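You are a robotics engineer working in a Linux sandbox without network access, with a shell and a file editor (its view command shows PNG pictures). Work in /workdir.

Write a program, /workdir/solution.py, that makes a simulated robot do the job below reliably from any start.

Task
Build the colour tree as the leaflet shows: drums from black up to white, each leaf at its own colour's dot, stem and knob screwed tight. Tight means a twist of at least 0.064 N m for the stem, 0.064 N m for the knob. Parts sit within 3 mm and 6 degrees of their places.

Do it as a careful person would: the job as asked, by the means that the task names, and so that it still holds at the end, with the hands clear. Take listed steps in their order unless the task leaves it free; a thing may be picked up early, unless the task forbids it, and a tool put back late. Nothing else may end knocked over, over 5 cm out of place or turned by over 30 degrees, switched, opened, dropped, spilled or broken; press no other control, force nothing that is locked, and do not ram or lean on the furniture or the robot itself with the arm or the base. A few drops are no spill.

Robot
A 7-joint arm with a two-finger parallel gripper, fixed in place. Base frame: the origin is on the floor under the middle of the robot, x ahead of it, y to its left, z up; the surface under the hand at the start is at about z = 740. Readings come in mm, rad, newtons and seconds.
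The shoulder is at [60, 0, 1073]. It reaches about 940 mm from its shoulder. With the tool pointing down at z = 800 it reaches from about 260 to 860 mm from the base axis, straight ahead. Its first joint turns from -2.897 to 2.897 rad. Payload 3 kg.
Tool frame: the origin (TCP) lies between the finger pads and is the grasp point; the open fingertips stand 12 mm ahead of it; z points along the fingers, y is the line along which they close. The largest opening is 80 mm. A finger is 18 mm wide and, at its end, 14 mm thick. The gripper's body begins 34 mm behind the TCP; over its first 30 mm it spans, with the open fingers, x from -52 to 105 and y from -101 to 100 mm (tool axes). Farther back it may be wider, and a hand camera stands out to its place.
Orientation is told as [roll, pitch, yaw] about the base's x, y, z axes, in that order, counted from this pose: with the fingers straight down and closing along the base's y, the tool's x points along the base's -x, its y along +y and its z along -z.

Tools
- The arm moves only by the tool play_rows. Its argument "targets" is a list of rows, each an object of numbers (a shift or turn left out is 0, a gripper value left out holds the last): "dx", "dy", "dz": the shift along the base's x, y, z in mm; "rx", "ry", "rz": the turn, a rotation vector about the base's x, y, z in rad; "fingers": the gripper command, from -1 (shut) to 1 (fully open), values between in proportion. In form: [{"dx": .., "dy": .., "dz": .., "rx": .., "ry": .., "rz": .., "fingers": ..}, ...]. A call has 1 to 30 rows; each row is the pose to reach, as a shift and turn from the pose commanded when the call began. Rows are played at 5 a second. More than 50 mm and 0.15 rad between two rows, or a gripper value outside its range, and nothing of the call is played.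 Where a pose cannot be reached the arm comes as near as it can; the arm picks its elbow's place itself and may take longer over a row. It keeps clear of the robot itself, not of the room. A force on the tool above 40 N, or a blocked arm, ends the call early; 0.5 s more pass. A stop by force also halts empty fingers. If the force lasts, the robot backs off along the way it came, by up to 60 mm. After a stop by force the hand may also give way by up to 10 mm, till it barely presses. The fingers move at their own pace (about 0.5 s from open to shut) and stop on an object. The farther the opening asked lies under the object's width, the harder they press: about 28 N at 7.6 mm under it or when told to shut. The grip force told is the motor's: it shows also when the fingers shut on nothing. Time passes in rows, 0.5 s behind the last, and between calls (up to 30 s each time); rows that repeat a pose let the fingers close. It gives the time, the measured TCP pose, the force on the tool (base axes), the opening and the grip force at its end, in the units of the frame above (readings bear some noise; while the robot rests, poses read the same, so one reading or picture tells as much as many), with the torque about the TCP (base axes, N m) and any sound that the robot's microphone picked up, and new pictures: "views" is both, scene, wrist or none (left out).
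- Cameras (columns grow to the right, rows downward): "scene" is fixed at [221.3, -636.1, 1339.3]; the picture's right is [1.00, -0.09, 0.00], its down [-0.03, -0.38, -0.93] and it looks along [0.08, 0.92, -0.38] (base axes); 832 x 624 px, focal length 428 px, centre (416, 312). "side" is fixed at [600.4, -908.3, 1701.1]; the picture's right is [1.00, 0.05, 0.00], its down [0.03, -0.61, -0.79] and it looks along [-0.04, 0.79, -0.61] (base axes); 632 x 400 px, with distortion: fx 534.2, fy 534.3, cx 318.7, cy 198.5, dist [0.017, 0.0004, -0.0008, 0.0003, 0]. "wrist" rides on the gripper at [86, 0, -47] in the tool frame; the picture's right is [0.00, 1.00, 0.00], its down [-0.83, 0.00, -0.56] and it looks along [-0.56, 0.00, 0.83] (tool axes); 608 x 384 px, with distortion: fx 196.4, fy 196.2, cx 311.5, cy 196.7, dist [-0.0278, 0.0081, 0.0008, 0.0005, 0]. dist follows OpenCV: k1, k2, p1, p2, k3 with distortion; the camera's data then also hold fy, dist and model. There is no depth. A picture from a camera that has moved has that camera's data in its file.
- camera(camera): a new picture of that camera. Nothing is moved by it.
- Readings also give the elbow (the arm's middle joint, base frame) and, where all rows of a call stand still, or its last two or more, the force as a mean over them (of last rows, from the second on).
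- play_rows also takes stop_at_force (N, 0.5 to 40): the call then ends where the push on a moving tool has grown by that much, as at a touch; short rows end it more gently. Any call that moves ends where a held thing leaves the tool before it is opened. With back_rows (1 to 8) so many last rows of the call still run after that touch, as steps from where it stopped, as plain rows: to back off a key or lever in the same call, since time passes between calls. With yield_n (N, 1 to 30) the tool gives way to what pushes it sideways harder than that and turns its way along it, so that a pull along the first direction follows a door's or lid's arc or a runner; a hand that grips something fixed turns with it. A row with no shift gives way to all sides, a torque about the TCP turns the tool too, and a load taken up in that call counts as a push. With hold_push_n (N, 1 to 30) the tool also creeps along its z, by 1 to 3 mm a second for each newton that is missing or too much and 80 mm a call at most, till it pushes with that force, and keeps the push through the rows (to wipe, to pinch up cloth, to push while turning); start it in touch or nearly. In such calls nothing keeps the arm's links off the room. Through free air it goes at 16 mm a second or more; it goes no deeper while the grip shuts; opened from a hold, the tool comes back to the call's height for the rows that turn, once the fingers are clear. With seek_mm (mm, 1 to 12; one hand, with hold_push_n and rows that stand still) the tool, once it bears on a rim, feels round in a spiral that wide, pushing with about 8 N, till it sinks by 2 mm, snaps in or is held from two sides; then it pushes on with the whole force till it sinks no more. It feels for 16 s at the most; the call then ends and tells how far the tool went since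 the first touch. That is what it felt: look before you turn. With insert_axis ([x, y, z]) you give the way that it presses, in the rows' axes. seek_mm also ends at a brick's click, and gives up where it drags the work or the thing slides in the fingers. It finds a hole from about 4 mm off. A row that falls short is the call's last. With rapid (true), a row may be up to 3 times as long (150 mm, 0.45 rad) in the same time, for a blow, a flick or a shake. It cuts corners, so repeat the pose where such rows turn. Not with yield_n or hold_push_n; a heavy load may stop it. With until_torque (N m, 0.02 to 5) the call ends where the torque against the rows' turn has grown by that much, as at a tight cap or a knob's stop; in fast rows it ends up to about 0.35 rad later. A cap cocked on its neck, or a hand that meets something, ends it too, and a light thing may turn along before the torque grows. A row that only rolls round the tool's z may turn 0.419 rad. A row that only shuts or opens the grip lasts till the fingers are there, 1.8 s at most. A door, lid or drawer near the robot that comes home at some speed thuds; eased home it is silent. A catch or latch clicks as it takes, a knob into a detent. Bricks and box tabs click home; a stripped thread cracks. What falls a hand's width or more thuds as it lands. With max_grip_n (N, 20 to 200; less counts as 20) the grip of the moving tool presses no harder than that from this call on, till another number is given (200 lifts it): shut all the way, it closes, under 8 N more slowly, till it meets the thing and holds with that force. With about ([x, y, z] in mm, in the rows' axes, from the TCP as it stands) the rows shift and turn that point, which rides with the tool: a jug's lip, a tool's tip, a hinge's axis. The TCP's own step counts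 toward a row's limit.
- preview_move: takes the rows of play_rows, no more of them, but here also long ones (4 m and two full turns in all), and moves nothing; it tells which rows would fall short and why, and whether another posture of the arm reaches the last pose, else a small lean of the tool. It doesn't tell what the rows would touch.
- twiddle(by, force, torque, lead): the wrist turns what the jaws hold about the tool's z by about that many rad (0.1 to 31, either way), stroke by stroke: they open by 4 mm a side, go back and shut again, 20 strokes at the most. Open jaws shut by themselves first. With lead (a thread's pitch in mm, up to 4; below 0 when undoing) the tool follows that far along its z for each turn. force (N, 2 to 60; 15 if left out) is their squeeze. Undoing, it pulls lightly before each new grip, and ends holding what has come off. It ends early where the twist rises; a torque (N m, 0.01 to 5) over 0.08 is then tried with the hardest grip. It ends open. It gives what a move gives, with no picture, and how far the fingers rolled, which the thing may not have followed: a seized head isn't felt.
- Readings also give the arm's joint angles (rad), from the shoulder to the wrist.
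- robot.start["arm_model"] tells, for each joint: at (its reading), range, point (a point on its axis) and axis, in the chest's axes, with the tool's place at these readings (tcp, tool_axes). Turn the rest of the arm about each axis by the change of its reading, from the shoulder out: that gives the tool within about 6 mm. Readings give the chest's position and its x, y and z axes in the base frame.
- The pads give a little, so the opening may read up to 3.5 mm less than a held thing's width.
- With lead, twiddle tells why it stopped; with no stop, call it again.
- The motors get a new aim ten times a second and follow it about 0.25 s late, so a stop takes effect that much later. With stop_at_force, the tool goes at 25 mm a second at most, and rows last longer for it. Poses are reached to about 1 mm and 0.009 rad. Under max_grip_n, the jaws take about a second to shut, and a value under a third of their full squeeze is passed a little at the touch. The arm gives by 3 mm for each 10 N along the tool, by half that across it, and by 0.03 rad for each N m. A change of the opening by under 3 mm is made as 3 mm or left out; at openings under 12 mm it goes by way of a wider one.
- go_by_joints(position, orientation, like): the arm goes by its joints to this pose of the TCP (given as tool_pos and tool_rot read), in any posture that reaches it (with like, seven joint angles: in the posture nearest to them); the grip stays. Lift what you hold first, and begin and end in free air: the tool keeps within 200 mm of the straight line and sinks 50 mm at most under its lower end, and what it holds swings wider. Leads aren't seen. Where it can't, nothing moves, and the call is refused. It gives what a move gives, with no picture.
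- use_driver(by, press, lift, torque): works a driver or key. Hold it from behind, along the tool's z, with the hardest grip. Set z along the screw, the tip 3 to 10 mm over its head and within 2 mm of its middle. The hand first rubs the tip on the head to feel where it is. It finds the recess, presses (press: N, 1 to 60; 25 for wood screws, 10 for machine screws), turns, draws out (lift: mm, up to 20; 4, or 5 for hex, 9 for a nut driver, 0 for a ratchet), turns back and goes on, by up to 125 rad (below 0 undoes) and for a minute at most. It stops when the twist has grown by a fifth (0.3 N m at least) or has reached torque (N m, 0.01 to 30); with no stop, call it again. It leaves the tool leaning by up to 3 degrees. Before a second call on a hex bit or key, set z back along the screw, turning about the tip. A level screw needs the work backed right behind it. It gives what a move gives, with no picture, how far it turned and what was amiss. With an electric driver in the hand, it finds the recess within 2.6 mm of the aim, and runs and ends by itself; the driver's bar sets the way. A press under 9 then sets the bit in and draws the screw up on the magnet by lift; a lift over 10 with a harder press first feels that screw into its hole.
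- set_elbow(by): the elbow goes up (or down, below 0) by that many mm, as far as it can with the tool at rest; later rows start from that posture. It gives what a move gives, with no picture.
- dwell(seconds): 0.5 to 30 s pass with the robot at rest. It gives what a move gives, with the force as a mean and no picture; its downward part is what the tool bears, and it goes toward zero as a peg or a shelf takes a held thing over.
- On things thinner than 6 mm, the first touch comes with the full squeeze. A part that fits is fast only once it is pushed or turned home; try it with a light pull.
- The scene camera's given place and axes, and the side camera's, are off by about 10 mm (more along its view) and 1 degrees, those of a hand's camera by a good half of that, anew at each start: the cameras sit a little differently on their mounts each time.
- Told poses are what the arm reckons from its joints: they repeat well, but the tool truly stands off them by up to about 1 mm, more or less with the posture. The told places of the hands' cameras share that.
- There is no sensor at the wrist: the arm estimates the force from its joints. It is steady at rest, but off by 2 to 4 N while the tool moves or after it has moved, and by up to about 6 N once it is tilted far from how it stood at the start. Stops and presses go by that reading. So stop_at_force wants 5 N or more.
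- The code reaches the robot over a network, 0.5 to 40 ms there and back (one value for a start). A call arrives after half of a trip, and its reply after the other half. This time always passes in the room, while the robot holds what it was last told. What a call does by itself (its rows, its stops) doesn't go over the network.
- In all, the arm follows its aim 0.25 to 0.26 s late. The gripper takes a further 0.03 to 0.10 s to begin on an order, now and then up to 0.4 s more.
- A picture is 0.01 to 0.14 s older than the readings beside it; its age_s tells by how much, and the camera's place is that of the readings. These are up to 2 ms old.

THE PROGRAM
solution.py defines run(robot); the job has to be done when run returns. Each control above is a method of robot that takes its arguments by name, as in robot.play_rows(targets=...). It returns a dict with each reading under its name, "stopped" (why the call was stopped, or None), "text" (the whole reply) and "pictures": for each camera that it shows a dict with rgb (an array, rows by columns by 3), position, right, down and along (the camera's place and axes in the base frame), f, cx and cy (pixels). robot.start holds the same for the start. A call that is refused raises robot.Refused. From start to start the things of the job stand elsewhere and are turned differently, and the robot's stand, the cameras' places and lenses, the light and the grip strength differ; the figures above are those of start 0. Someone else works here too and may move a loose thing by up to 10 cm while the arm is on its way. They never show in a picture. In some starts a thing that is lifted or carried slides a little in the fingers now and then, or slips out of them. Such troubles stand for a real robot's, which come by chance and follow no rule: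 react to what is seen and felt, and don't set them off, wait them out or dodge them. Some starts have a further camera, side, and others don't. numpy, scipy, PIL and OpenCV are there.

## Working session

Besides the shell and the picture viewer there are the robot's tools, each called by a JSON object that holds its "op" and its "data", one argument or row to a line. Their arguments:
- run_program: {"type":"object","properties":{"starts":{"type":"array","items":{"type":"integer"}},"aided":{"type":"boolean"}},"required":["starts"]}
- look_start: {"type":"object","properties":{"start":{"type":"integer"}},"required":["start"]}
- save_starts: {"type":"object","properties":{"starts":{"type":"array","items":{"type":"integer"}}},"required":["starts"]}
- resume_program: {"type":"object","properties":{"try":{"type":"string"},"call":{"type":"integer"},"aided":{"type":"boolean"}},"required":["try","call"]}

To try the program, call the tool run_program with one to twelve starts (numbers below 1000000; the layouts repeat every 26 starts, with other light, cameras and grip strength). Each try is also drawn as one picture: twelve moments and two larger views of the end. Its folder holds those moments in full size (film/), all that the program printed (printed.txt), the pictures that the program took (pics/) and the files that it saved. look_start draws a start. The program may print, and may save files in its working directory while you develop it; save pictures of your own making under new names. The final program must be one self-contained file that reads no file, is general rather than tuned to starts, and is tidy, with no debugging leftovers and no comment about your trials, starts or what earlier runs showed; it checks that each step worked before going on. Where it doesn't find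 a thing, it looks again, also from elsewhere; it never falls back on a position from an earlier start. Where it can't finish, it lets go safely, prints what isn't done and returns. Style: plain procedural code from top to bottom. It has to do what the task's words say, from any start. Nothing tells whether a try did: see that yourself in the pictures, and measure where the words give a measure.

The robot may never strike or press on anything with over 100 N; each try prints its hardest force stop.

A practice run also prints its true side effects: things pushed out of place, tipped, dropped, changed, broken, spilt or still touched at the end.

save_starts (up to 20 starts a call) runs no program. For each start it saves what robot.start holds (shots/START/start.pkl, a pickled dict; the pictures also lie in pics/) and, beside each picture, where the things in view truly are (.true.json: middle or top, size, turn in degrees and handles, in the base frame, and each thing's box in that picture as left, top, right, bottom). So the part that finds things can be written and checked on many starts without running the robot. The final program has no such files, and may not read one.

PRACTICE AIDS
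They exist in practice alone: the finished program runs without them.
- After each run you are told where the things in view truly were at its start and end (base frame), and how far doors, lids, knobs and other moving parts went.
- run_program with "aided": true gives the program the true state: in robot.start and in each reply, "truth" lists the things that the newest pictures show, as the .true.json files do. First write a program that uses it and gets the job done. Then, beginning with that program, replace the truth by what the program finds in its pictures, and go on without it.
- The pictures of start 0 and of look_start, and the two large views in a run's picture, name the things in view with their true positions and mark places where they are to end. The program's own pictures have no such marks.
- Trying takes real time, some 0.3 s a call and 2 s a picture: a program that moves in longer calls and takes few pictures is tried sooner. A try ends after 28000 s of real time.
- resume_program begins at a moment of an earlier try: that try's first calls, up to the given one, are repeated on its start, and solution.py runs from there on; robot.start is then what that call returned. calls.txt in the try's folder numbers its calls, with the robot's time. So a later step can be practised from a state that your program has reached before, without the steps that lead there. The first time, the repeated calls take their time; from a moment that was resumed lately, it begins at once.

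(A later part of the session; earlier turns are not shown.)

```bash
cd /workdir && cat src/50_leaves.py src/60_room.py
```

```text
# ---------------------------------------------------------------- seeing the leaves
# A standing leaf is (x, y, angle): its straight edge and the way its stepped edge faces.

def hue_and_saturation(rgb):
    """Of colours as they would look in a light where the table has its usual colour."""
    balanced = (np.asarray(rgb) * np.array([150, 118, 82]) / job.table_colour / 255).astype(np.float32)
    hsv = cv2.cvtColor(balanced.reshape(1, -1, 3), cv2.COLOR_RGB2HSV).reshape(balanced.shape)
    return np.radians(hsv[..., 0]), hsv[..., 1] * np.clip(hsv[..., 2] / 0.12, 0, 1)


def likeness(name, hue, saturation):
    """How much colours look like the leaf of that name, from 0 to 1."""
    to_others = np.array([wrap(other - job.hues[name]) for key, other in job.hues.items() if key != name])
    off = wrap(hue - job.hues[name])
    gap = np.where(off > 0, to_others[to_others > 0].min(), -to_others[to_others < 0].max())
    least = 0.15 + 0.42 * np.exp(-(wrap(hue - np.radians(30)) / np.radians(25)) ** 2)
    return np.exp(-(off / (0.5 * gap)) ** 4) * np.clip((saturation - least) / 0.15, 0, 1)


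def colour_volume(views, points, names):
    """For each name, the share of the views in which each point has that leaf's colour."""
    total, count = np.zeros((len(names),) + points.shape[:-1], np.float32), 0.0
    for view in views:
        distance = np.linalg.norm(points - view.place, axis=-1)
        seen = in_sight(view, points) * np.minimum(1, (300 / distance) ** 2)
        hue, saturation = hue_and_saturation(colours_at(view, points))
        total += [likeness(name, hue, saturation) * seen for name in names]
        count = count + seen
    return total / (count + 0.2 * len(views))


def match_leaf(views, name, middle, floor=RACK_FLOOR):
    """The standing leaf near middle that best explains the views' colours: (score, leaf)."""
    step, widths = 2.0, np.array(LEAVES[name][:1] + LEAVES[name][:4]) * CELL
    depths = np.array([1, 12, 36, 60, 84])
    weights = np.array([4.0, 1.0, 1.0, 0.7, 0.4])
    grid = level_grid(at_height(middle, floor + LEAF_HEIGHT), 90, step)
    volume = colour_volume(views, grid - depths[:, None, None, None] * UP, [name])[0]
    offsets = level_grid(np.zeros(3), 60, step)
    best = (-1.0, None)
    for angle in np.arange(120) * np.pi / 60:
        along, across = offsets @ heading(angle) + 40, offsets @ heading(angle + np.pi / 2)
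        score = 0
        for layer, width, weight in zip(volume, widths, weights):
            on = np.exp(-(across / 2) ** 2) * np.clip(np.minimum(along, width - along) / 2 + 0.5, 0, 1)
            near = (np.abs(across) < 9) & (along > -14) & (along < width + 14)
            kernel = on / on.sum() - 0.7 * near / near.sum()
            score = score + weight * cv2.filter2D(layer, -1, kernel.astype(np.float32), borderType=cv2.BORDER_CONSTANT)
        peak = np.unravel_index(score.argmax(), score.shape)
        if score[peak] > best[0]:
            best = (score[peak], np.array([*(grid[peak] - 40 * heading(angle))[:2], angle]))
    return best[0] / weights.sum(), best[1]


def slots_apart(leaf, other):
    """How many slots of one rack other stands to the left of leaf, or None if they don't share one."""
    shift = at_height(other, 0) - at_height(leaf, 0)
    along, across = shift @ heading(leaf[2]), shift @ heading(leaf[2] + np.pi / 2)
    count = int(round(across / RACK_PITCH))
    parallel = abs(wrap(other[2] - leaf[2])) < 0.14 and abs(along) < 7 + 0.07 * abs(across)
    return count if parallel and abs(across - count * RACK_PITCH) < 5 and abs(count) < 5 else None


def rack_slot(rack, number):
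    """The pose of a leaf in that slot of a rack, which is given as the pose of its slot 0."""
    return np.array([*(rack[:2] + number * RACK_PITCH * heading(rack[2] + np.pi / 2)[:2]), rack[2]])


def top_edge(leaf, name, top=RACK_FLOOR + LEAF_HEIGHT):
    return at_height(leaf, top) + np.arange(4, LEAVES[name][0] * CELL - 3, 2.0)[:, None] * heading(leaf[2])


def find_leaves(views, names):
    """Where the named leaves stand. Clear ones give the racks, whose other slots are then tried."""
    grid = level_grid(at_height(job.base, RACK_FLOOR + LEAF_HEIGHT), 560, 4.0)
    volumes = colour_volume(views, grid - np.array([2, 30])[:, None, None, None] * UP, names).mean(1)
    loose = {}
    for name, volume in zip(names, volumes):
        volume = blurred(volume, 3) - 0.7 * blurred(volume, 9)
        peaks = (volume == cv2.dilate(volume, np.ones((25, 25)))) & (volume >= 0.6 * volume.max())
        likely = grid[peaks][np.argsort(-volume[peaks])[:2]]
        loose[name] = max((match_leaf(views, name, p) for p in likely), key=lambda match: match[0])
    found, free = {}, []
    for seed in sorted(loose, key=lambda name: -loose[name][0]):
        if seed in found:
            continue
        numbers = {name: slots_apart(loose[seed][1], loose[name][1]) for name in loose if name not in found}
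        numbers = {name: k for name, k in numbers.items() if k or name == seed}
        if len(numbers) < 2:
            continue

        def misfit(rack):
            errors = np.array([rack_slot(rack, k) - loose[name][1] for name, k in numbers.items()])
            return np.r_[errors[:, :2].ravel(), 50 * wrap(errors[:, 2])]

        rack = least_squares(misfit, loose[seed][1]).x
        found.update({name: rack_slot(rack, k) for name, k in numbers.items()})
        free += [rack_slot(rack, k) for k in range(max(numbers.values()) - 4, min(numbers.values()) + 5)
                 if k not in numbers.values()]
    for name in [name for name in names if name not in found]:
        options = free + [loose[name][1]]
        scores = [colour_volume(views, top_edge(leaf, name) - UP, [name]).mean() for leaf in options]
        scores[-1] *= 0.4 if free else 1
        trace('leaf', name, np.array(scores))
        if max(scores) > 0.04:
            found[name] = options[int(np.argmax(scores))]
    return found


# A leaf's full pose is (corner, axes): the outer lower corner of its foot, and as columns the
# ways toward its stepped edge, through its thickness and toward its top.

def leaf_pose(leaf, floor, tilt=0.0):
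    """The full pose of a leaf that stands on floor, leaning outward by tilt."""
    along, across = heading(leaf[2]), heading(leaf[2] + np.pi / 2)
    return at_height(leaf, floor) + FOOT_LENGTH * along, turned(across * tilt) @ np.array([along, across, UP]).T


def leaf_boxes(name):
    """The rows and the foot of a leaf as (left, bottom, right, top), counted from its corner."""
    rows = [(-FOOT_LENGTH, LEAF_HEIGHT - ROW * (k + 1), cells * CELL - FOOT_LENGTH, LEAF_HEIGHT - ROW * k)
            for k, cells in enumerate(LEAVES[name])]
    return np.array(rows + [(-FOOT_LENGTH, 0, 0, LEAF_HEIGHT - 5 * ROW)])


def bearing(eye, points):
    """The angle from straight down toward the straight edge, at which eye sees points of a leaf."""
    return np.arctan2(eye[0] - points[..., 0], eye[2] - points[..., -1])


def pierce(name, eye, bearings):
    """The points at which sight lines in a leaf's plane enter it and leave it."""
    ways = -np.stack([np.sin(bearings), np.zeros_like(bearings), np.cos(bearings)], -1)
    t = (leaf_boxes(name).reshape(-1, 2, 2) - eye[::2]) / (ways[:, None, None, ::2] + 1e-9)
    enter, leave = t.min(2).max(2), t.max(2).min(2)
    hit = enter <= leave
    enter, leave = np.where(hit, enter, 400).min(1), np.where(hit, leave, 0).max(1)
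    return [eye * [1, 0, 1] + ways * depth[:, None] for depth in (enter, leave)]


def leaf_corners(name, eye):
    """The corners of a leaf that eye sees, by rising bearing."""
    boxes = leaf_boxes(name)
    corners = np.unique(np.concatenate([boxes[:1, [0, 3]], boxes[:, [2, 1]], boxes[:, [2, 3]]]), axis=0)
    corners = corners[np.argsort(bearing(eye, corners))]
    met = [pierce(name, eye, bearing(eye, corners) + off)[0][:, ::2] for off in (-0.002, 0.002)]
    return corners[np.min([np.linalg.norm(m - corners, axis=1) for m in met], 0) < 4]


def fit_leaf_sideways(view, name, pose, reach):
    """Corrects a standing leaf's pose across its plane, from the sides of the strip that it makes edge-on."""
    corner, axes = pose
    eye = (camera_pose(view)[0] - corner) @ axes
    ends = bearing(eye, leaf_corners(name, eye)[[0, -1]])
    near, far = pierce(name, eye, np.linspace(ends[0] + 0.015, ends[1] - 0.03, 70))
    used = (np.linalg.norm(near - eye, axis=1) < 300) & (near[:, 2] > 25)
    near, far = near[used], far[used]
    nearer = np.linalg.norm(near - eye, axis=1) / np.linalg.norm(far - eye, axis=1)
    ticks = np.arange(-2 * reach - 6, 2 * reach + 6, 0.2)
    edges = edge_strength(view, corner + near @ axes.T, np.tile(axes[:, 1], (len(near), 1)), ticks)
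    offsets, turns = np.meshgrid(np.arange(-reach, reach, 0.15), np.arange(-reach, reach, 0.15))
    middle = offsets[..., None] + turns[..., None] * (near[:, 0] + 34) / 51
    rows = np.broadcast_to(np.arange(len(near)), middle.shape)
    score = 0
    for side in (-1, 1):
        edge = middle + side * LEAF_HALF
        edge = side * np.maximum(side * edge, side * (eye[1] + (edge - eye[1]) * nearer))
        score = score + map_coordinates(edges, [rows, (edge - ticks[0]) / 0.2], order=1).mean(2) / 2
    peak = np.unravel_index(score.argmax(), score.shape)
    offset, turn = offsets[peak], turns[peak]
    return (corner + axes[:, 1] * (offset + turn * 34 / 51), axes @ turned([0, 0, turn / 51])), score[peak]


def fit_leaf_lengthwise(view, name, pose, reach):
    """Corrects a standing leaf's pose along its plane, from where its corners cross the strip."""
    corner, axes = pose
    eye = (camera_pose(view)[0] - corner) @ axes
    corners = leaf_corners(name, eye)
    ends = bearing(eye, corners[[0, -1]])
    bearings = np.arange(ends[0] - 0.2, ends[1] + 0.2, 0.001)
    near = pierce(name, eye, np.clip(bearings, ends[0] + 0.002, ends[1] - 0.002))[0]
    depth = np.minimum(np.linalg.norm((near - eye)[:, ::2], axis=1), 250)
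    points = eye * [1, 0, 1] - depth[:, None] * np.stack([np.sin(bearings), 0 * bearings, np.cos(bearings)], -1)
    points = corner + (points[:, None] + np.outer([-0.9, 0, 0.9], [0, 1, 0])) @ axes.T
    line = colours_at(view, points).mean(1)
    slope = np.linalg.norm(gaussian_filter1d(line, 3, axis=0, order=1), axis=1) * 5
    edges = slope / (slope + 0.1 * np.linalg.norm(gaussian_filter1d(line, 8, axis=0), axis=1) + 3)
    edges *= project(view, points[:, 1])[:, 1] < view.rgb.shape[0] - 40
    clues = [0.5 * edges] * len(corners)
    for end, inward in ((0, 1), (-1, -1)):
        inside = inward * (bearings - ends[end])
        own = np.median(line[(inside > 0.04) & (inside < 0.12)], 0)
        alike = np.exp(-np.sum((tint(line) - tint(own)) ** 2, axis=1) / 0.13 ** 2)
        alike = gaussian_filter1d(alike * np.minimum(1, 2.2 * line.sum(1) / (own.sum() + 1)), 8)
        clues[end] = edges * (0.3 + 2 * np.clip(np.roll(alike, -16 * inward) - np.roll(alike, 16 * inward), 0, 1))
    shifts = np.arange(-reach, reach, 0.2)
    score = sum(np.interp(bearing(eye, point + np.outer(shifts, [1, 0])), bearings, clue)
                for point, clue in zip(corners, clues) if point[1] > 25)
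    return corner + axes[:, 0] * shifts[score.argmax()], axes


def fit_leaf(view, name, pose):
    """A standing leaf's pose from an edge-on view, and how clearly its sides show."""
    pose, _ = fit_leaf_sideways(view, name, pose, 7.0)
    return fit_leaf_sideways(view, name, fit_leaf_lengthwise(view, name, pose, 9.0), 2.0)


def find_leaf_end(view, name, pose):
    """The point where the strip of a held leaf ends against the bare base below it, or None."""
    corner, axes = pose
    x, z = leaf_corners(name, (camera_pose(view)[0] - corner) @ axes)[0]
    ticks = np.arange(-40, 20, 0.25)
    line = corner + np.outer(x + ticks, axes[:, 0]) + z * axes[:, 2]
    strip = np.mean([colours_at(view, line + y * axes[:, 1]) for y in (-0.8, 0, 0.8)], 0)
    bare = at_height(job.base, BASE_TOP) + 85 * heading(job.base[2] + DOT_ANGLES + np.pi / 10)
    own = np.median(tint(strip[ticks < -18]), 0)
    wood = tint(colours_at(view, bare[np.argsort(np.linalg.norm(bare - corner, axis=1))[:2]])).mean(0)
    share = np.clip((tint(strip) - wood) @ (own - wood) / np.sum((own - wood) ** 2), 0, 1)
    rough = ticks[np.cumsum(share - 0.5).argmax()]
    slope = np.linalg.norm(gaussian_filter1d(np.sqrt(strip), 3, axis=0, order=1), axis=1)
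    end = np.argmax(slope * np.exp(-((ticks - rough + 0.7) / 2.5) ** 2))
    trace('end', name, rough, ticks[end], np.linalg.norm(own - wood))
    return line[end] if abs(rough) < 18 and np.linalg.norm(own - wood) > 0.1 else None


def colour_name(view, name, pose, names):
    """Which of the named leaves the top edge of a leaf at that pose looks most like."""
    spots = [(x - FOOT_LENGTH, 0, LEAF_HEIGHT) for x in np.arange(6, LEAVES[name][0] * CELL - 4, 2.0)]
    hue, saturation = hue_and_saturation(np.median(colours_at(view, pose[0] + spots @ pose[1].T), 0))
    return min(names, key=lambda key: abs(wrap(job.hues[key] - hue))) if saturation > 0.2 else None


# ---------------------------------------------------------------- what stands where

def place_of(name):
    """Where a leaf belongs in the base."""
    angle = job.base[2] + DOT_ANGLES[list(DOTS).index(name)]
    return np.array([*(job.base[:2] + SLOT_START * heading(angle)[:2]), angle])


def grip_point(leaf, z=LEAF_GRIP):
    return at_height(leaf, z) + FOOT_LENGTH / 2 * heading(leaf[2])


def rack_of(name):
    """The names of the leaves that came in the same rack, with their slots counted from this one."""
    numbers = {other: slots_apart(job.home[name], job.home[other]) for other in job.home}
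    return {other: number for other, number in numbers.items() if number is not None}


def obstacles(but=()):
    """Points on the upper rims of all that stands on the table, but the named things."""
    ring = heading(np.arange(12) * np.pi / 6)
    points = [at_height(job.base, BASE_TOP) + (BASE_RADIUS + 3) * heading(np.arange(60) * np.pi / 30),
              job.walls + 30 * UP]
    for name, foot in job.parts.items():
        if name not in but and (name not in job.done or name == 'stem'):
            points += [foot + radius * ring + height * UP for radius, height in SHAPES[KINDS[name]]]
    if 'stem' not in but:
        points.append([at_height(job.base if 'stem' in job.done else job.parts['stem'], STEM_TIP)])
    if DRUMS[0] in job.done and 'stem' not in but:
        points.append(at_height(job.base, STACK_TOP) + 20 * ring)
    for name, slot in job.slots.items():
        if name not in but:
            points += [at_height(rack_slot(slot, side), RACK_TOP) + np.linspace(-6, 74, 7)[:, None] * heading(slot[2])
                       for side in (-0.5, 0, 0.5)]
        if name in job.done or name not in but:
            corner, axes = leaf_pose(place_of(name), SLOT_FLOOR) if name in job.done else leaf_pose(slot, RACK_FLOOR)
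            points += [corner + np.array([(x, 0, top) for x in np.arange(right, left - 1, -CELL)]) @ axes.T
                       for left, _, right, top in leaf_boxes(name)[:4]]
    return np.concatenate(points)


def clearance(p, attitude, opening, points):
    """The least gap between the hand, on its way down to that pose, and the table or the points."""
    balls = [(0, side * (opening / 2 + out), z, radius) for side in (-1, 1)
             for out, z, radius in ((7, 3, 10), (11, -14, 13))]
    balls += [(0, y, z, 28) for y in range(-76, 77, 19) for z in (-59, -90)]
    balls += [(88, 0, -52, 22), (55, 0, -72, 14), (-34, 0, -56, 18), (0, 0, -135, 52), (0, 0, -200, 70)]
    balls = np.array(balls, float)
    middles = p + balls[:, :3] @ tool_axes(np.asarray(attitude, float)).T
    between = middles[:, None] - points
    between[..., 2] = np.maximum(between[..., 2], 0)
    gaps = np.linalg.norm(between, axis=2).min(1) - balls[:, 3]
    return min(gaps[:4].min() + 8, gaps[4:].min(), (middles[4:, 2] - balls[4:, 3]).min() - TABLE)


def roomiest_attitude(p, opening, but, pitches, blocked=()):
    """The attitude in which the hand reaches p with most room round it, upright if that will do."""
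    points = obstacles(but)
    points = points[np.linalg.norm((points - p)[:, :2], axis=1) < 260]
    points = np.concatenate([points, np.zeros((1, 3))])
    options = [(azimuth(p) + turn, pitch, 0) for pitch in pitches for turn in np.arange(-11, 13) * np.pi / 12]

    def merit(attitude):
        spare = min(spare_reach(p, attitude), spare_reach(at_height(p, CLEAR), attitude))
        return (min(clearance(p, attitude, opening, points), 18) + 3 * min(spare - SPARE, 0)
                - 12 * abs(attitude[1]) - 3 * (attitude[1] != 0) - abs(wrap(attitude[0] - azimuth(p) - 0.4))
                - 25 * sum(abs(wrap(attitude[0] - other[0])) < 0.2 for other in blocked))

    attitude = max(options, key=merit)
    trace('attitude', np.array(attitude), clearance(p, attitude, opening, points), spare_reach(p, attitude))
    return within_wrist_range(attitude, p)


def take_stock(views=()):
    """Looks over the table and notes where the parts that are still needed stand."""
    views = list(views) + survey()
    names = [name for name in KINDS if name not in job.done]
    job.parts.update(find_round_parts(views, names))
    names = [name for name in LEAVES if name not in job.done]
    leaves = find_leaves(views, names) if names else {}
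    job.home = {**leaves, **job.home}
    for name, leaf in leaves.items():
        job.slots.update({other: rack_slot(leaf, number) for other, number in rack_of(name).items()})
    job.slots.update(leaves)
    job.views, job.walls = views, large_things(views)
    trace('stock', job.parts, job.slots)
```

```bash
cd /workdir && cat src/70_rounds.py src/80_planting.py src/90_main.py dev/dbg.py
```

```text
# ---------------------------------------------------------------- handling the round parts

def holding(width):
    return max(width - 4, 1) < job.opening < width + 3.5


def sight_round(name, view, reach):
    """Corrects a round part's place from a close view; tells whether it is there."""
    foot, score = fit_round([view], job.parts[name], KINDS[name], reach)
    foot, score = fit_round([view], foot, KINDS[name], 2.4)
    trace('sight', name, foot, foot - job.parts[name], score)
    if score > 0.14:
        job.parts[name] = foot
    return score > 0.14


def pick_round(name):
    """Takes a round part off the table; job.held is then its foot in the tool's frame."""
    height, width = GRIPS[KINDS[name]]
    pitches, blocked = [0.0] if name == 'stem' else np.arange(-9, 10) * 0.09, []
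    for _ in range(5):
        if name not in job.parts:
            take_stock()
            continue
        attitude = roomiest_attitude(job.parts[name] + height * UP, width + 11, [name], pitches, blocked)
        view = look_from(at_height(job.parts[name], CLEAR), attitude, clear=CLEAR, opening=80)
        there = sight_round(name, view, 9.0)
        if there:
            above = job.parts[name] + (height + 36) * UP
            move(above, attitude, step=30, rest=2, opening=width + 22, picture=True)
            there = sight_round(name, snapshot(), 4.0)
        if not there:
            take_stock()
            continue
        grip = job.parts[name] + (height + 4 * abs(attitude[1])) * UP
        move(grip + 26 * UP, attitude, opening=width + 11)
        if move(grip, attitude, step=5, rest=2, stop_at_force=8):
            blocked.append(attitude)
            continue
        set_fingers(0)
        job.held, job.taken = (job.parts[name] - job.tcp) @ job.tool * [1, 0, 1], (job.tcp, attitude)
        trace('held', name, job.held, job.opening)
        if not holding(width):
            let_go(width + 22)
            take_stock()
            continue
        move(job.tcp + 25 * UP, attitude, step=8)
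        move(at_height(job.tcp, HIGH - 40 if name == 'stem' else CLEAR), attitude)
        if job.opening > 1:
            return
        take_stock()
    raise Stuck(f'the {name} could not be picked up')


def check_base(view):
    """Makes sure of the base's pose, and looks for it anew if it isn't where it was."""
    if update_base(view):
        return True
    score, base = search_base(view, job.base, 150)
    if score > 1.2:
        job.base, base = base, job.base
        if update_base(view):
            return True
        job.base = base
    return False


def over_middle(z, attitude, x=0.0, y=0.0, tilt=0.0):
    """The tool's pose that has the held part's foot at height z, so far off the base's middle."""
    along, across = heading(attitude[0]), heading(attitude[0] + np.pi / 2)
    tool = turned(-tilt * along) @ tool_axes(attitude)
    return at_height(job.base, z) + x * along + y * across - tool @ job.held, tool


def foot_in_hand():
    return job.tcp + job.tool @ job.held


def sight_held_round(name, view):
    """Measures how far along the finger pads the foot of a round part lies."""
    foot = view.tcp + view.tool @ job.held
    if name == 'stem':
        seen, score = fit_stem_end(view, foot)
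    else:
        seen, score = fit_round([view], fit_round([view], foot, KINDS[name], 6.0)[0], KINDS[name], 1.6)
    trace('in hand', name, (seen - view.tcp) @ view.tool, job.held, score)
    back = np.cross(view.tool[:, 1], -UP)
    shift = (seen - foot) @ back
    if KINDS[name] in ('drum', 'crown'):  # with their sides hidden they look a little too far off
        shift += 1.3 - np.clip((shift + 1.3) / 2, -1, 1)
    if score > 0.1:
        job.held = job.held + shift * back @ view.tool


def thread_on(name, rim, through, bottom):
    """Lowers the held part onto the base's axis from above rim, to bottom at most.

    The part first touches rim off its middle, which tells whether it has slid in the fingers.
    It is on once its foot gets below the height through. Where it bears on an edge before that,
    it is tilted and swept across till its low side catches, and then righted.
    """
    width, way = GRIPS[KINDS[name]][1], 1 if name == 'stem' else -1
    attitude = roomiest_attitude(over_middle(bottom, job.attitude)[0], width + 12, [name, 'stem'], [job.taken[1][1]])
    if travel(over_middle(rim + 22, attitude)[0], attitude, max(job.tcp[2], CLEAR + 10)):
        return False
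    for x in (0, 0, 1.5, -1.5, 3, -3):
        go(over_middle(rim + 20, attitude), step=10, rest=2, picture=True)
        if not holding(width):
            return False
        view = snapshot()
        check_base(view)
        go(over_middle(rim + 16, attitude, 0, 10), step=10)
        if go(over_middle(rim - 6, attitude, 0, 10), step=4, stop_at_force=6) and holding(width):
            trace('slid', name, foot_in_hand()[2] - rim)
            job.held = job.held + (rim - foot_in_hand()[2]) * UP @ job.tool
        go(over_middle(rim + 4, attitude, 0, 10), step=5)
        sight_held_round(name, view)
        go(over_middle(rim + 4, attitude, x), step=5, rest=1)
        for sweep in range(3):
            go(over_middle(bottom, attitude, x), step=3, stop_at_force=6)
            z = foot_in_hand()[2]
            trace('felt', name, x, z, job.reply['ft_force'], bool(job.reply['stopped']))
            if z < through or not holding(width):
                return holding(width)
            if sweep < 2:
                play([over_middle(z + up, attitude, x, way * y, tilt) for y, up, tilt in SWEEP])
    return False


def let_go(opening):
    set_fingers(opening)
    move(job.tcp + 20 * UP, step=10)
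    move(at_height(job.tcp, max(CLEAR, job.tcp[2])))


def screw_tight(name):
    """Turns the held part till it bears the tightening twist."""
    for _ in range(5):
        note(job.robot.twiddle(by=31, force=20, torque=TWIST, lead=1.0))
        brief('twiddle')
        if 'rose to the torque' in job.reply['text']:
            return True
    raise Stuck(f'the {name} turns without getting tight')


def set_down_nearer(name):
    """Stands the held part on the freest spot near the robot."""
    spots = level_grid(at_height(job.base, TABLE), 300, 10.0).reshape(-1, 3)
    spots = spots[np.abs(np.linalg.norm((spots - SHOULDER)[:, :2], axis=1) - 560) < 150]
    gaps = np.linalg.norm((spots[:, None] - obstacles([name]))[..., :2], axis=2).min(1)
    gaps[np.linalg.norm(spots - at_height(job.base, TABLE), axis=1) < BASE_RADIUS] = 0
    gaps[covered(job.views, spots) > 0.4] = 0
    spot = spots[np.argmax(np.minimum(gaps, 110) - 0.05 * np.linalg.norm(spots - job.parts[name], axis=1))]
    attitude = roomiest_attitude(spot - job.tool @ job.held, 50, [name], [job.taken[1][1]])
    p = spot - tool_axes(attitude) @ job.held
    travel(p + 15 * UP, attitude, CLEAR)
    move(p - 4 * UP, attitude, step=3, stop_at_force=6)
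    job.parts[name] = at_height(job.tcp + job.tool @ job.held, TABLE)
    let_go(job.opening + 20)


def fit_stem(name):
    pick_round('stem')
    job.held[2] -= 8
    return thread_on('stem', BASE_TOP, BASE_TOP - 5, BASE_TOP - 12) and screw_tight('stem')


def fit_drum(name):
    pick_round(name)
    return thread_on(name, STEM_TIP, STEM_SHOULDER - 8, STEM_TIP - 48)


def fit_crown(name):
    pick_round('crown')
    return thread_on('crown', STEM_TIP, STACK_TOP + 4, STACK_TOP - 3)


def fit_knob(name):
    pick_round('knob')
    if job.taken[1][1]:
        set_down_nearer('knob')
        pick_round('knob')
    return thread_on('knob', STEM_TIP, STEM_TIP - 2, STEM_SHOULDER) and screw_tight('knob')


# ---------------------------------------------------------------- handling the leaves

def facing(leaf):
    """The attitude in which the camera looks at a leaf's stepped edge."""
    return within_wrist_range((leaf[2] + np.pi, 0, 0), grip_point(leaf))


def sight_leaf(name):
    """Corrects a leaf's place from above it; tells whether it is there."""
    for _ in range(3):
        leaf = job.slots[name]
        view = look_from(grip_point(leaf, LEAF_GRIP + 41), facing(leaf), clear=CLEAR, opening=30)
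        pose, sides = fit_leaf(view, name, leaf_pose(leaf, RACK_FLOOR))
        seen = np.array([*(pose[0] - FOOT_LENGTH * pose[1][:, 0])[:2], np.arctan2(pose[1][1, 0], pose[1][0, 0])])
        trace('leaf', name, seen, seen - leaf, sides, colour_name(view, name, pose, LEAVES))
        if sides < 0.3 or colour_name(view, name, pose, rack_of(name)) != name:
            return False
        job.slots[name] = seen
        if apart(seen, leaf) < 4 and abs(wrap(seen[2] - leaf[2])) < 0.04:
            return True
    return False


def grip_leaf(name, z=LEAF_GRIP):
    """Shuts the fingers on a leaf in its rack; job.held is then its pose in the tool's frame."""
    if not sight_leaf(name):
        return False
    leaf = job.slots[name]
    move(grip_point(leaf, LEAF_GRIP + 22), facing(leaf), opening=20)
    if not move(grip_point(leaf, z), facing(leaf), step=5, rest=2, stop_at_force=8):
        set_fingers(0)
        corner, axes = leaf_pose(leaf, RACK_FLOOR)
        job.held = ((corner - job.tcp) @ job.tool * [1, 0, 1], np.diag([1.0, -1.0, -1.0]))
        job.taken = job.tcp, job.attitude
        if holding(2 * LEAF_HALF):
            return True
    let_go(20)
    return False


def rack_paths(start, plans, pivots):
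    """Poses of a gripped leaf's middle as it turns its rack about pivots and drives it, by turns."""
    poses = [np.tile(start, (len(plans), 1))]
    for stage in range(3):
        turn, share, drive = plans[:, 3 * stage:3 * stage + 3].T
        x, y, angle = poses[-1].T
        pivot = pivots * np.clip(share, 0, 1)
        for t in (0.25, 0.5, 0.75, 1):
            new = angle + t * turn
            poses.append(np.stack([x + pivot * (np.sin(new) - np.sin(angle)),
                                   y + pivot * (np.cos(angle) - np.cos(new)), new], 1))
        x, y, angle = poses[-1].T
        poses += [np.stack([x - t * drive * np.sin(angle), y + t * drive * np.cos(angle), angle], 1)
                  for t in (1 / 3, 2 / 3, 1)]
    return np.stack(poses, 1)


def plan_steering(handle):
    """A way to slide a rack by one of its leaves, so that all in it are in reach, near its home."""
    rack = rack_of(handle)
    middle = RACK_PITCH * (min(rack.values()) + max(rack.values())) / 2
    start, home = ([*grip_point(leaf)[:2], leaf[2]] for leaf in (job.slots[handle], job.home[handle]))
    left = RACK_PITCH * np.array([number for name, number in rack.items() if name not in job.done])
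    points = obstacles(rack)
    points = points[(np.linalg.norm(points[:, :2] - start[:2], axis=1) < 300) & (points[:, 2] < STACK_TOP - 30)]
    weights = np.where(points[:, 2] < BASE_TOP - 1, 1.0, 6.0)

    def cost(plans):
        paths = rack_paths(start, plans, middle)
        places, along, across = paths * [1, 1, 0], heading(paths[..., 2]), heading(paths[..., 2] + np.pi / 2)
        centres = places + middle * across
        gaps = np.maximum(np.abs(along @ points.T - np.sum(centres * along, 2)[..., None]) - 42,
                          np.abs(across @ points.T - np.sum(centres * across, 2)[..., None]) - 96)
        contact = (np.maximum(5 - gaps, 0) * weights).max(2)
        reach = np.linalg.norm((places - SHOULDER)[..., :2], axis=2).max(1)
        ends = np.linalg.norm((places[:, -1:] + left[:, None] * across[:, -1:] - SHOULDER)[..., :2], axis=2).max(1)
        away = np.linalg.norm(centres[:, -1] - at_height(home, 0) - middle * heading(home[2] + np.pi / 2), axis=1)
        length = np.linalg.norm(np.diff(paths, axis=1) * [1, 1, 95], axis=2).sum(1)
        return (contact.max(1) + contact.mean(1) + 5 * np.maximum(reach - 790, 0) + 5 * np.maximum(ends - 776, 0)
                + 0.3 * np.hypot(away, 95 * wrap(paths[:, -1, 2] - home[2])) + 0.04 * length)

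    chance = np.random.default_rng(0)
    spread = np.tile([0.5, 0.6, 50], 3)
    plans = np.tile([0, 0.5, 0], 3) + chance.normal(size=(1500, 9)) * spread
    for _ in range(25):
        best = plans[np.argsort(cost(plans))[:40]]
        spread = spread * 0.85
        plans = np.concatenate([best, np.repeat(best, 10, 0) + chance.normal(size=(400, 9)) * spread * 0.5])
    trace('plan', handle, best[0], cost(best[:1]))
    return rack_paths(start, best[:1], middle)[0]


def steer_rack(handle):
    """Slides a rack over the table by one of its leaves."""
    if not grip_leaf(handle, LEAF_GRIP - 8):
        return False
    z, yaw, angle = job.aim[0][2], facing(job.slots[handle])[0], job.slots[handle][2]
    for x, y, new in plan_steering(handle)[1:]:
        if move(np.array([x, y, z]), (yaw + new - angle, 0, 0), step=6, swing=0.05, stop_at_force=15):
            break
    angle = job.attitude[0] + np.pi
    leaf = np.array([*(job.tcp - FOOT_LENGTH / 2 * heading(angle))[:2], angle])
    job.slots.update({name: rack_slot(leaf, number) for name, number in rack_of(handle).items()})
    let_go(20)
    return True


def pick_leaf(name):
    """Draws a leaf out of its rack. A rack out of reach is first slid nearer, and later back."""
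    def spare(other):
        return spare_reach(grip_point(job.slots[other]), facing(job.slots[other]))

    returned = False
    for _ in range(6):
        if name not in job.slots:
            take_stock()
            continue
        mates = [other for other in rack_of(name) if other not in job.done]
        astray = apart(job.slots[name], job.home[name]) > 20 or abs(wrap(job.slots[name][2] - job.home[name][2])) > 0.2
        if spare(name) < SPARE:
            going = steer_rack(max(mates, key=spare))
        elif mates == [name] and astray and not returned:
            going = returned = steer_rack(name)
        else:
            going = grip_leaf(name)
            if going:
                move(job.aim[0] + 28 * UP, step=8)
                foot = job.tcp + 115 * UP - 128 * UP
                lean = turned(0.1 * (spare_reach(foot + 128 * UP, job.attitude) < 12) * heading(azimuth(foot) - np.pi / 2))
                move(foot + lean @ (128 * UP), within_wrist_range(attitude_of(lean @ job.tool), foot), step=20)
                if job.opening > 1:
                    return
        if not going:
            take_stock()
    raise Stuck(f'the {name} leaf could not be picked up')


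def leaf_in_hand():
    return job.tcp + job.tool @ job.held[0], job.tool @ job.held[1]


def over_slot(name, height, outward=0.0, sideways=0.0, tilt=0.0):
    """The tool's pose that has the held leaf's corner so far from the outer end of its slot's mouth."""
    corner, axes = leaf_pose(place_of(name), BASE_TOP + height, tilt)
    tool = axes @ job.held[1].T
    return corner + outward * heading(place_of(name)[2]) + sideways * axes[:, 1] - tool @ job.held[0], tool


def corner_depth():
    return BASE_TOP - leaf_in_hand()[0][2]


def sight_held_leaf(name, view):
    """The sight line past the end of the held leaf, as two points in the tool's frame, or None."""
    trace('in hand', name, job.held[0], 0)
    end = find_leaf_end(view, name, (view.tcp + view.tool @ job.held[0], view.tool @ job.held[1]))
    return None if end is None else (np.array([camera_pose(view)[0], end - 0.3 * view.tool[:, 0]]) - view.tcp) @ view.tool


def allow_for_swing(name, sight, least):
    """Turns job.held about the finger pads till it meets that sight line, unless by under least."""
    if sight is None:
        return
    (corner, axes), (eye, end) = job.held, sight
    tips = corner - PADS + np.array([(right, 0, bottom) for _, bottom, right, _ in leaf_boxes(name)]) @ axes.T
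    angles = np.linspace(-0.2, 0.2, 201)
    gaps = [((PADS + tips @ turned([0, angle, 0]).T - eye) @ np.cross([0, 1, 0], end - eye)).max() for angle in angles]
    angle = angles[np.argmin(np.abs(gaps))]
    trace('swing', name, angle, abs(angle) > least)
    if abs(angle) > least:
        job.held = (PADS + turned([0, angle, 0]) @ (corner - PADS), turned([0, angle, 0]) @ axes)


def steepest_tilt(name):
    """How far the held leaf can be tilted outward over its slot within the arm's reach."""
    for tilt in (0.15, 0.12):
        p, tool = over_slot(name, 5, 5, 0, tilt)
        if spare_reach(p, attitude_of(tool)) > 15:
            return tilt
    return 0.09


def feel_corner(name, sight):
    """Touches the base beside the slot with the held leaf's corner, in case it has slid in the fingers."""
    tilt = steepest_tilt(name)
    if go(over_slot(name, 60, 12, 8), step=30) or go(over_slot(name, 16, 5, 8, tilt), step=15, swing=0.05):
        return False
    if not go(over_slot(name, -8, 5, 8, tilt), step=4, stop_at_force=6) or not holding(2 * LEAF_HALF):
        return False
    slid = -corner_depth()
    trace('slid', name, slid)
    job.held = (job.held[0] - slid * UP @ job.tool, job.held[1])
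    if abs(slid) > 1.6:
        allow_for_swing(name, sight, 0.006)
    return not go(over_slot(name, 4, 5, 8, tilt), step=4)


def slip_into_slot(name, sweep, inset):
    """Sweeps the tilted leaf's corner across its slot till it drops in, then rights the leaf and seats it."""
    tilt = steepest_tilt(name)
    go(over_slot(name, 3, -inset, 0, tilt), step=4, rest=1)
    zigzag = zip(np.linspace(0.5, -2.5, 13), np.sin(np.arange(13) * np.pi / 4) * sweep)
    play([over_slot(name, height, -inset, side, tilt) for height, side in zigzag])
    play([over_slot(name, height, -inset, 0, tilt) for height in (-3.5, -4.5, -5.5, -6.5)], stop_at_force=6)
    trace('probe', name, corner_depth(), job.reply['ft_force'])
    if corner_depth() < 4.5:
        return False
    play([over_slot(name, -6, 1.2, 0, t) for t in np.r_[tilt, np.linspace(tilt, 0, 8)]]
         + [over_slot(name, height, 0.5) for height in (-8, -10, -12, -14, -16, -17)], stop_at_force=8)
    trace('seat', name, corner_depth(), job.reply['ft_force'], job.attitude[1:])
    return corner_depth() > 12 and holding(2 * LEAF_HALF)


def fit_leaf_in_base(name):
    pick_leaf(name)
    for attempt, (sweep, inset) in enumerate(((2, 1.8), (2.5, 1.8), (3, 3), (3, 1.8), (3.5, 0.5), (4, 4))):
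        p, tool = over_slot(name, 145, 20, 21)
        if travel(p, attitude_of(tool), p[2], picture=True) or not holding(2 * LEAF_HALF):
            return False
        view = snapshot()
        check_base(view)
        sight = sight_held_leaf(name, view)
        allow_for_swing(name, sight, 0.008 if attempt else 0.025)
        if feel_corner(name, sight) and slip_into_slot(name, sweep, inset):
            return True
        move(job.tcp + 18 * UP, step=5)
        if not holding(2 * LEAF_HALF):
            return False
        go(over_slot(name, 50, 10), step=15, swing=0.05)
    return False


# ---------------------------------------------------------------- the job

def put_back():
    """Takes a part that is still held back to where it came from, and lets go when it stands there."""
    if job.reply['grip_force'] > 5 and job.opening > 1:
        p, attitude = job.taken
        travel(p + 35 * UP, attitude, HIGH - 30)
        move(p - 2 * UP, attitude, step=3, stop_at_force=6)
        let_go(job.opening + 12)


def install(name):
    fit = {'stem': fit_stem, 'crown': fit_crown, 'knob': fit_knob}.get(name, fit_drum if name in DRUMS else fit_leaf_in_base)
    trace('=====', name, job.reply['time_s']); job.now = name; dump_state('state_%s.pkl' % name)
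    for _ in range(3):
        if fit(name):
            let_go(job.opening + 10)
            job.done.append(name)
            return
        put_back()
        take_stock()
    raise Stuck(f'the {name} could not be fitted')


def run(robot):
    job.robot, job.mount = robot, np.zeros(7)
    job.parts, job.slots, job.home, job.done = {}, {}, {}, []
    note(robot.start)
    steps = ['stem', *DRUMS, *LEAVES, 'crown', 'knob']
    try:
        take_stock(find_base())
        for name in steps:
            install(name)
            if name in ('orange', 'knob'):
                for turn in (-0.6, 0.9):
                    look_at(at_height(job.base, 840), 240, (azimuth(job.base) + turn, 0.3, 0), clear=CLEAR, opening=80)
    except (Stuck, robot.Refused) as trouble:
        print(f'Stopped: {trouble}.')
        put_back()
    move(at_height(job.tcp, max(HIGH, job.tcp[2])))
    left = [name for name in steps if name not in job.done]
    print('Not done: ' + ', '.join(left) if left else 'The colour tree is built.')


import pickle as _pk
np.set_printoptions(suppress=True, linewidth=200)
_log=open('log.txt','w')
def trace(*a):
    _log.write(' '.join(str(np.round(x,3) if isinstance(x,(np.ndarray,float,np.floating)) else x) for x in a)+'\n'); _log.flush()
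_n=[0]
def keep(view):
    _n[0]+=1
    d=dict(vars(view)); d['rgb']=view.rgb.astype(np.uint8); d['truth']=job.reply.get('truth'); d['mount']=job.mount; d['base']=getattr(job,'base',None)
    _pk.dump(d,open('view%03d.pkl'%_n[0],'wb')); trace('view',_n[0])
    for t in d['truth'] or []:
        if t['name'].replace(' colour leaf','').replace(' disc','')==getattr(job,'now',None):
            q=(np.array(t['centre'])-view.tcp)@view.tool
            if 'leaf' in t['name']: q=q+[34-t['size'][0]/2+34,0,66.5]
            trace('true',job.now,t['centre'],np.round(q,1),'tilt',t['tilt'],'yaw',t['yaw'],t['foot_top_z'])
def dump_state(name='state.pkl'):
    _pk.dump({k:v for k,v in vars(job).items() if k not in ('robot','reply')},open(name,'wb'))
def load_state(path,robot):
    vars(job).update(_pk.load(open(path,'rb'))); job.robot=robot; note(robot.start)
def brief(tag):
    t=[l for l in job.reply['text'].split('\n') if not l.startswith(('chest','elbow','joint','pictures','tool_rot'))]
    trace(tag,'|','; '.join(t))

def over(name,h,lat=0,rad=0):
    a=job.base[2]+DOT_ANGLES[list(DOTS).index(name)]
    p=at_height(job.base,BASE_TOP+128+h)+(SLOT_START+34+rad)*heading(a)+lat*heading(a+np.pi/2)
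    return p,within_wrist_range((a+np.pi,0,0),p)
def foot(name,x=0):
    p,a=over(name,0); F=np.array([heading(a[0]+np.pi),heading(a[0]-np.pi/2),UP])
    return F@(job.tcp+job.tool@[x,0,128]-(p-128*UP))
```

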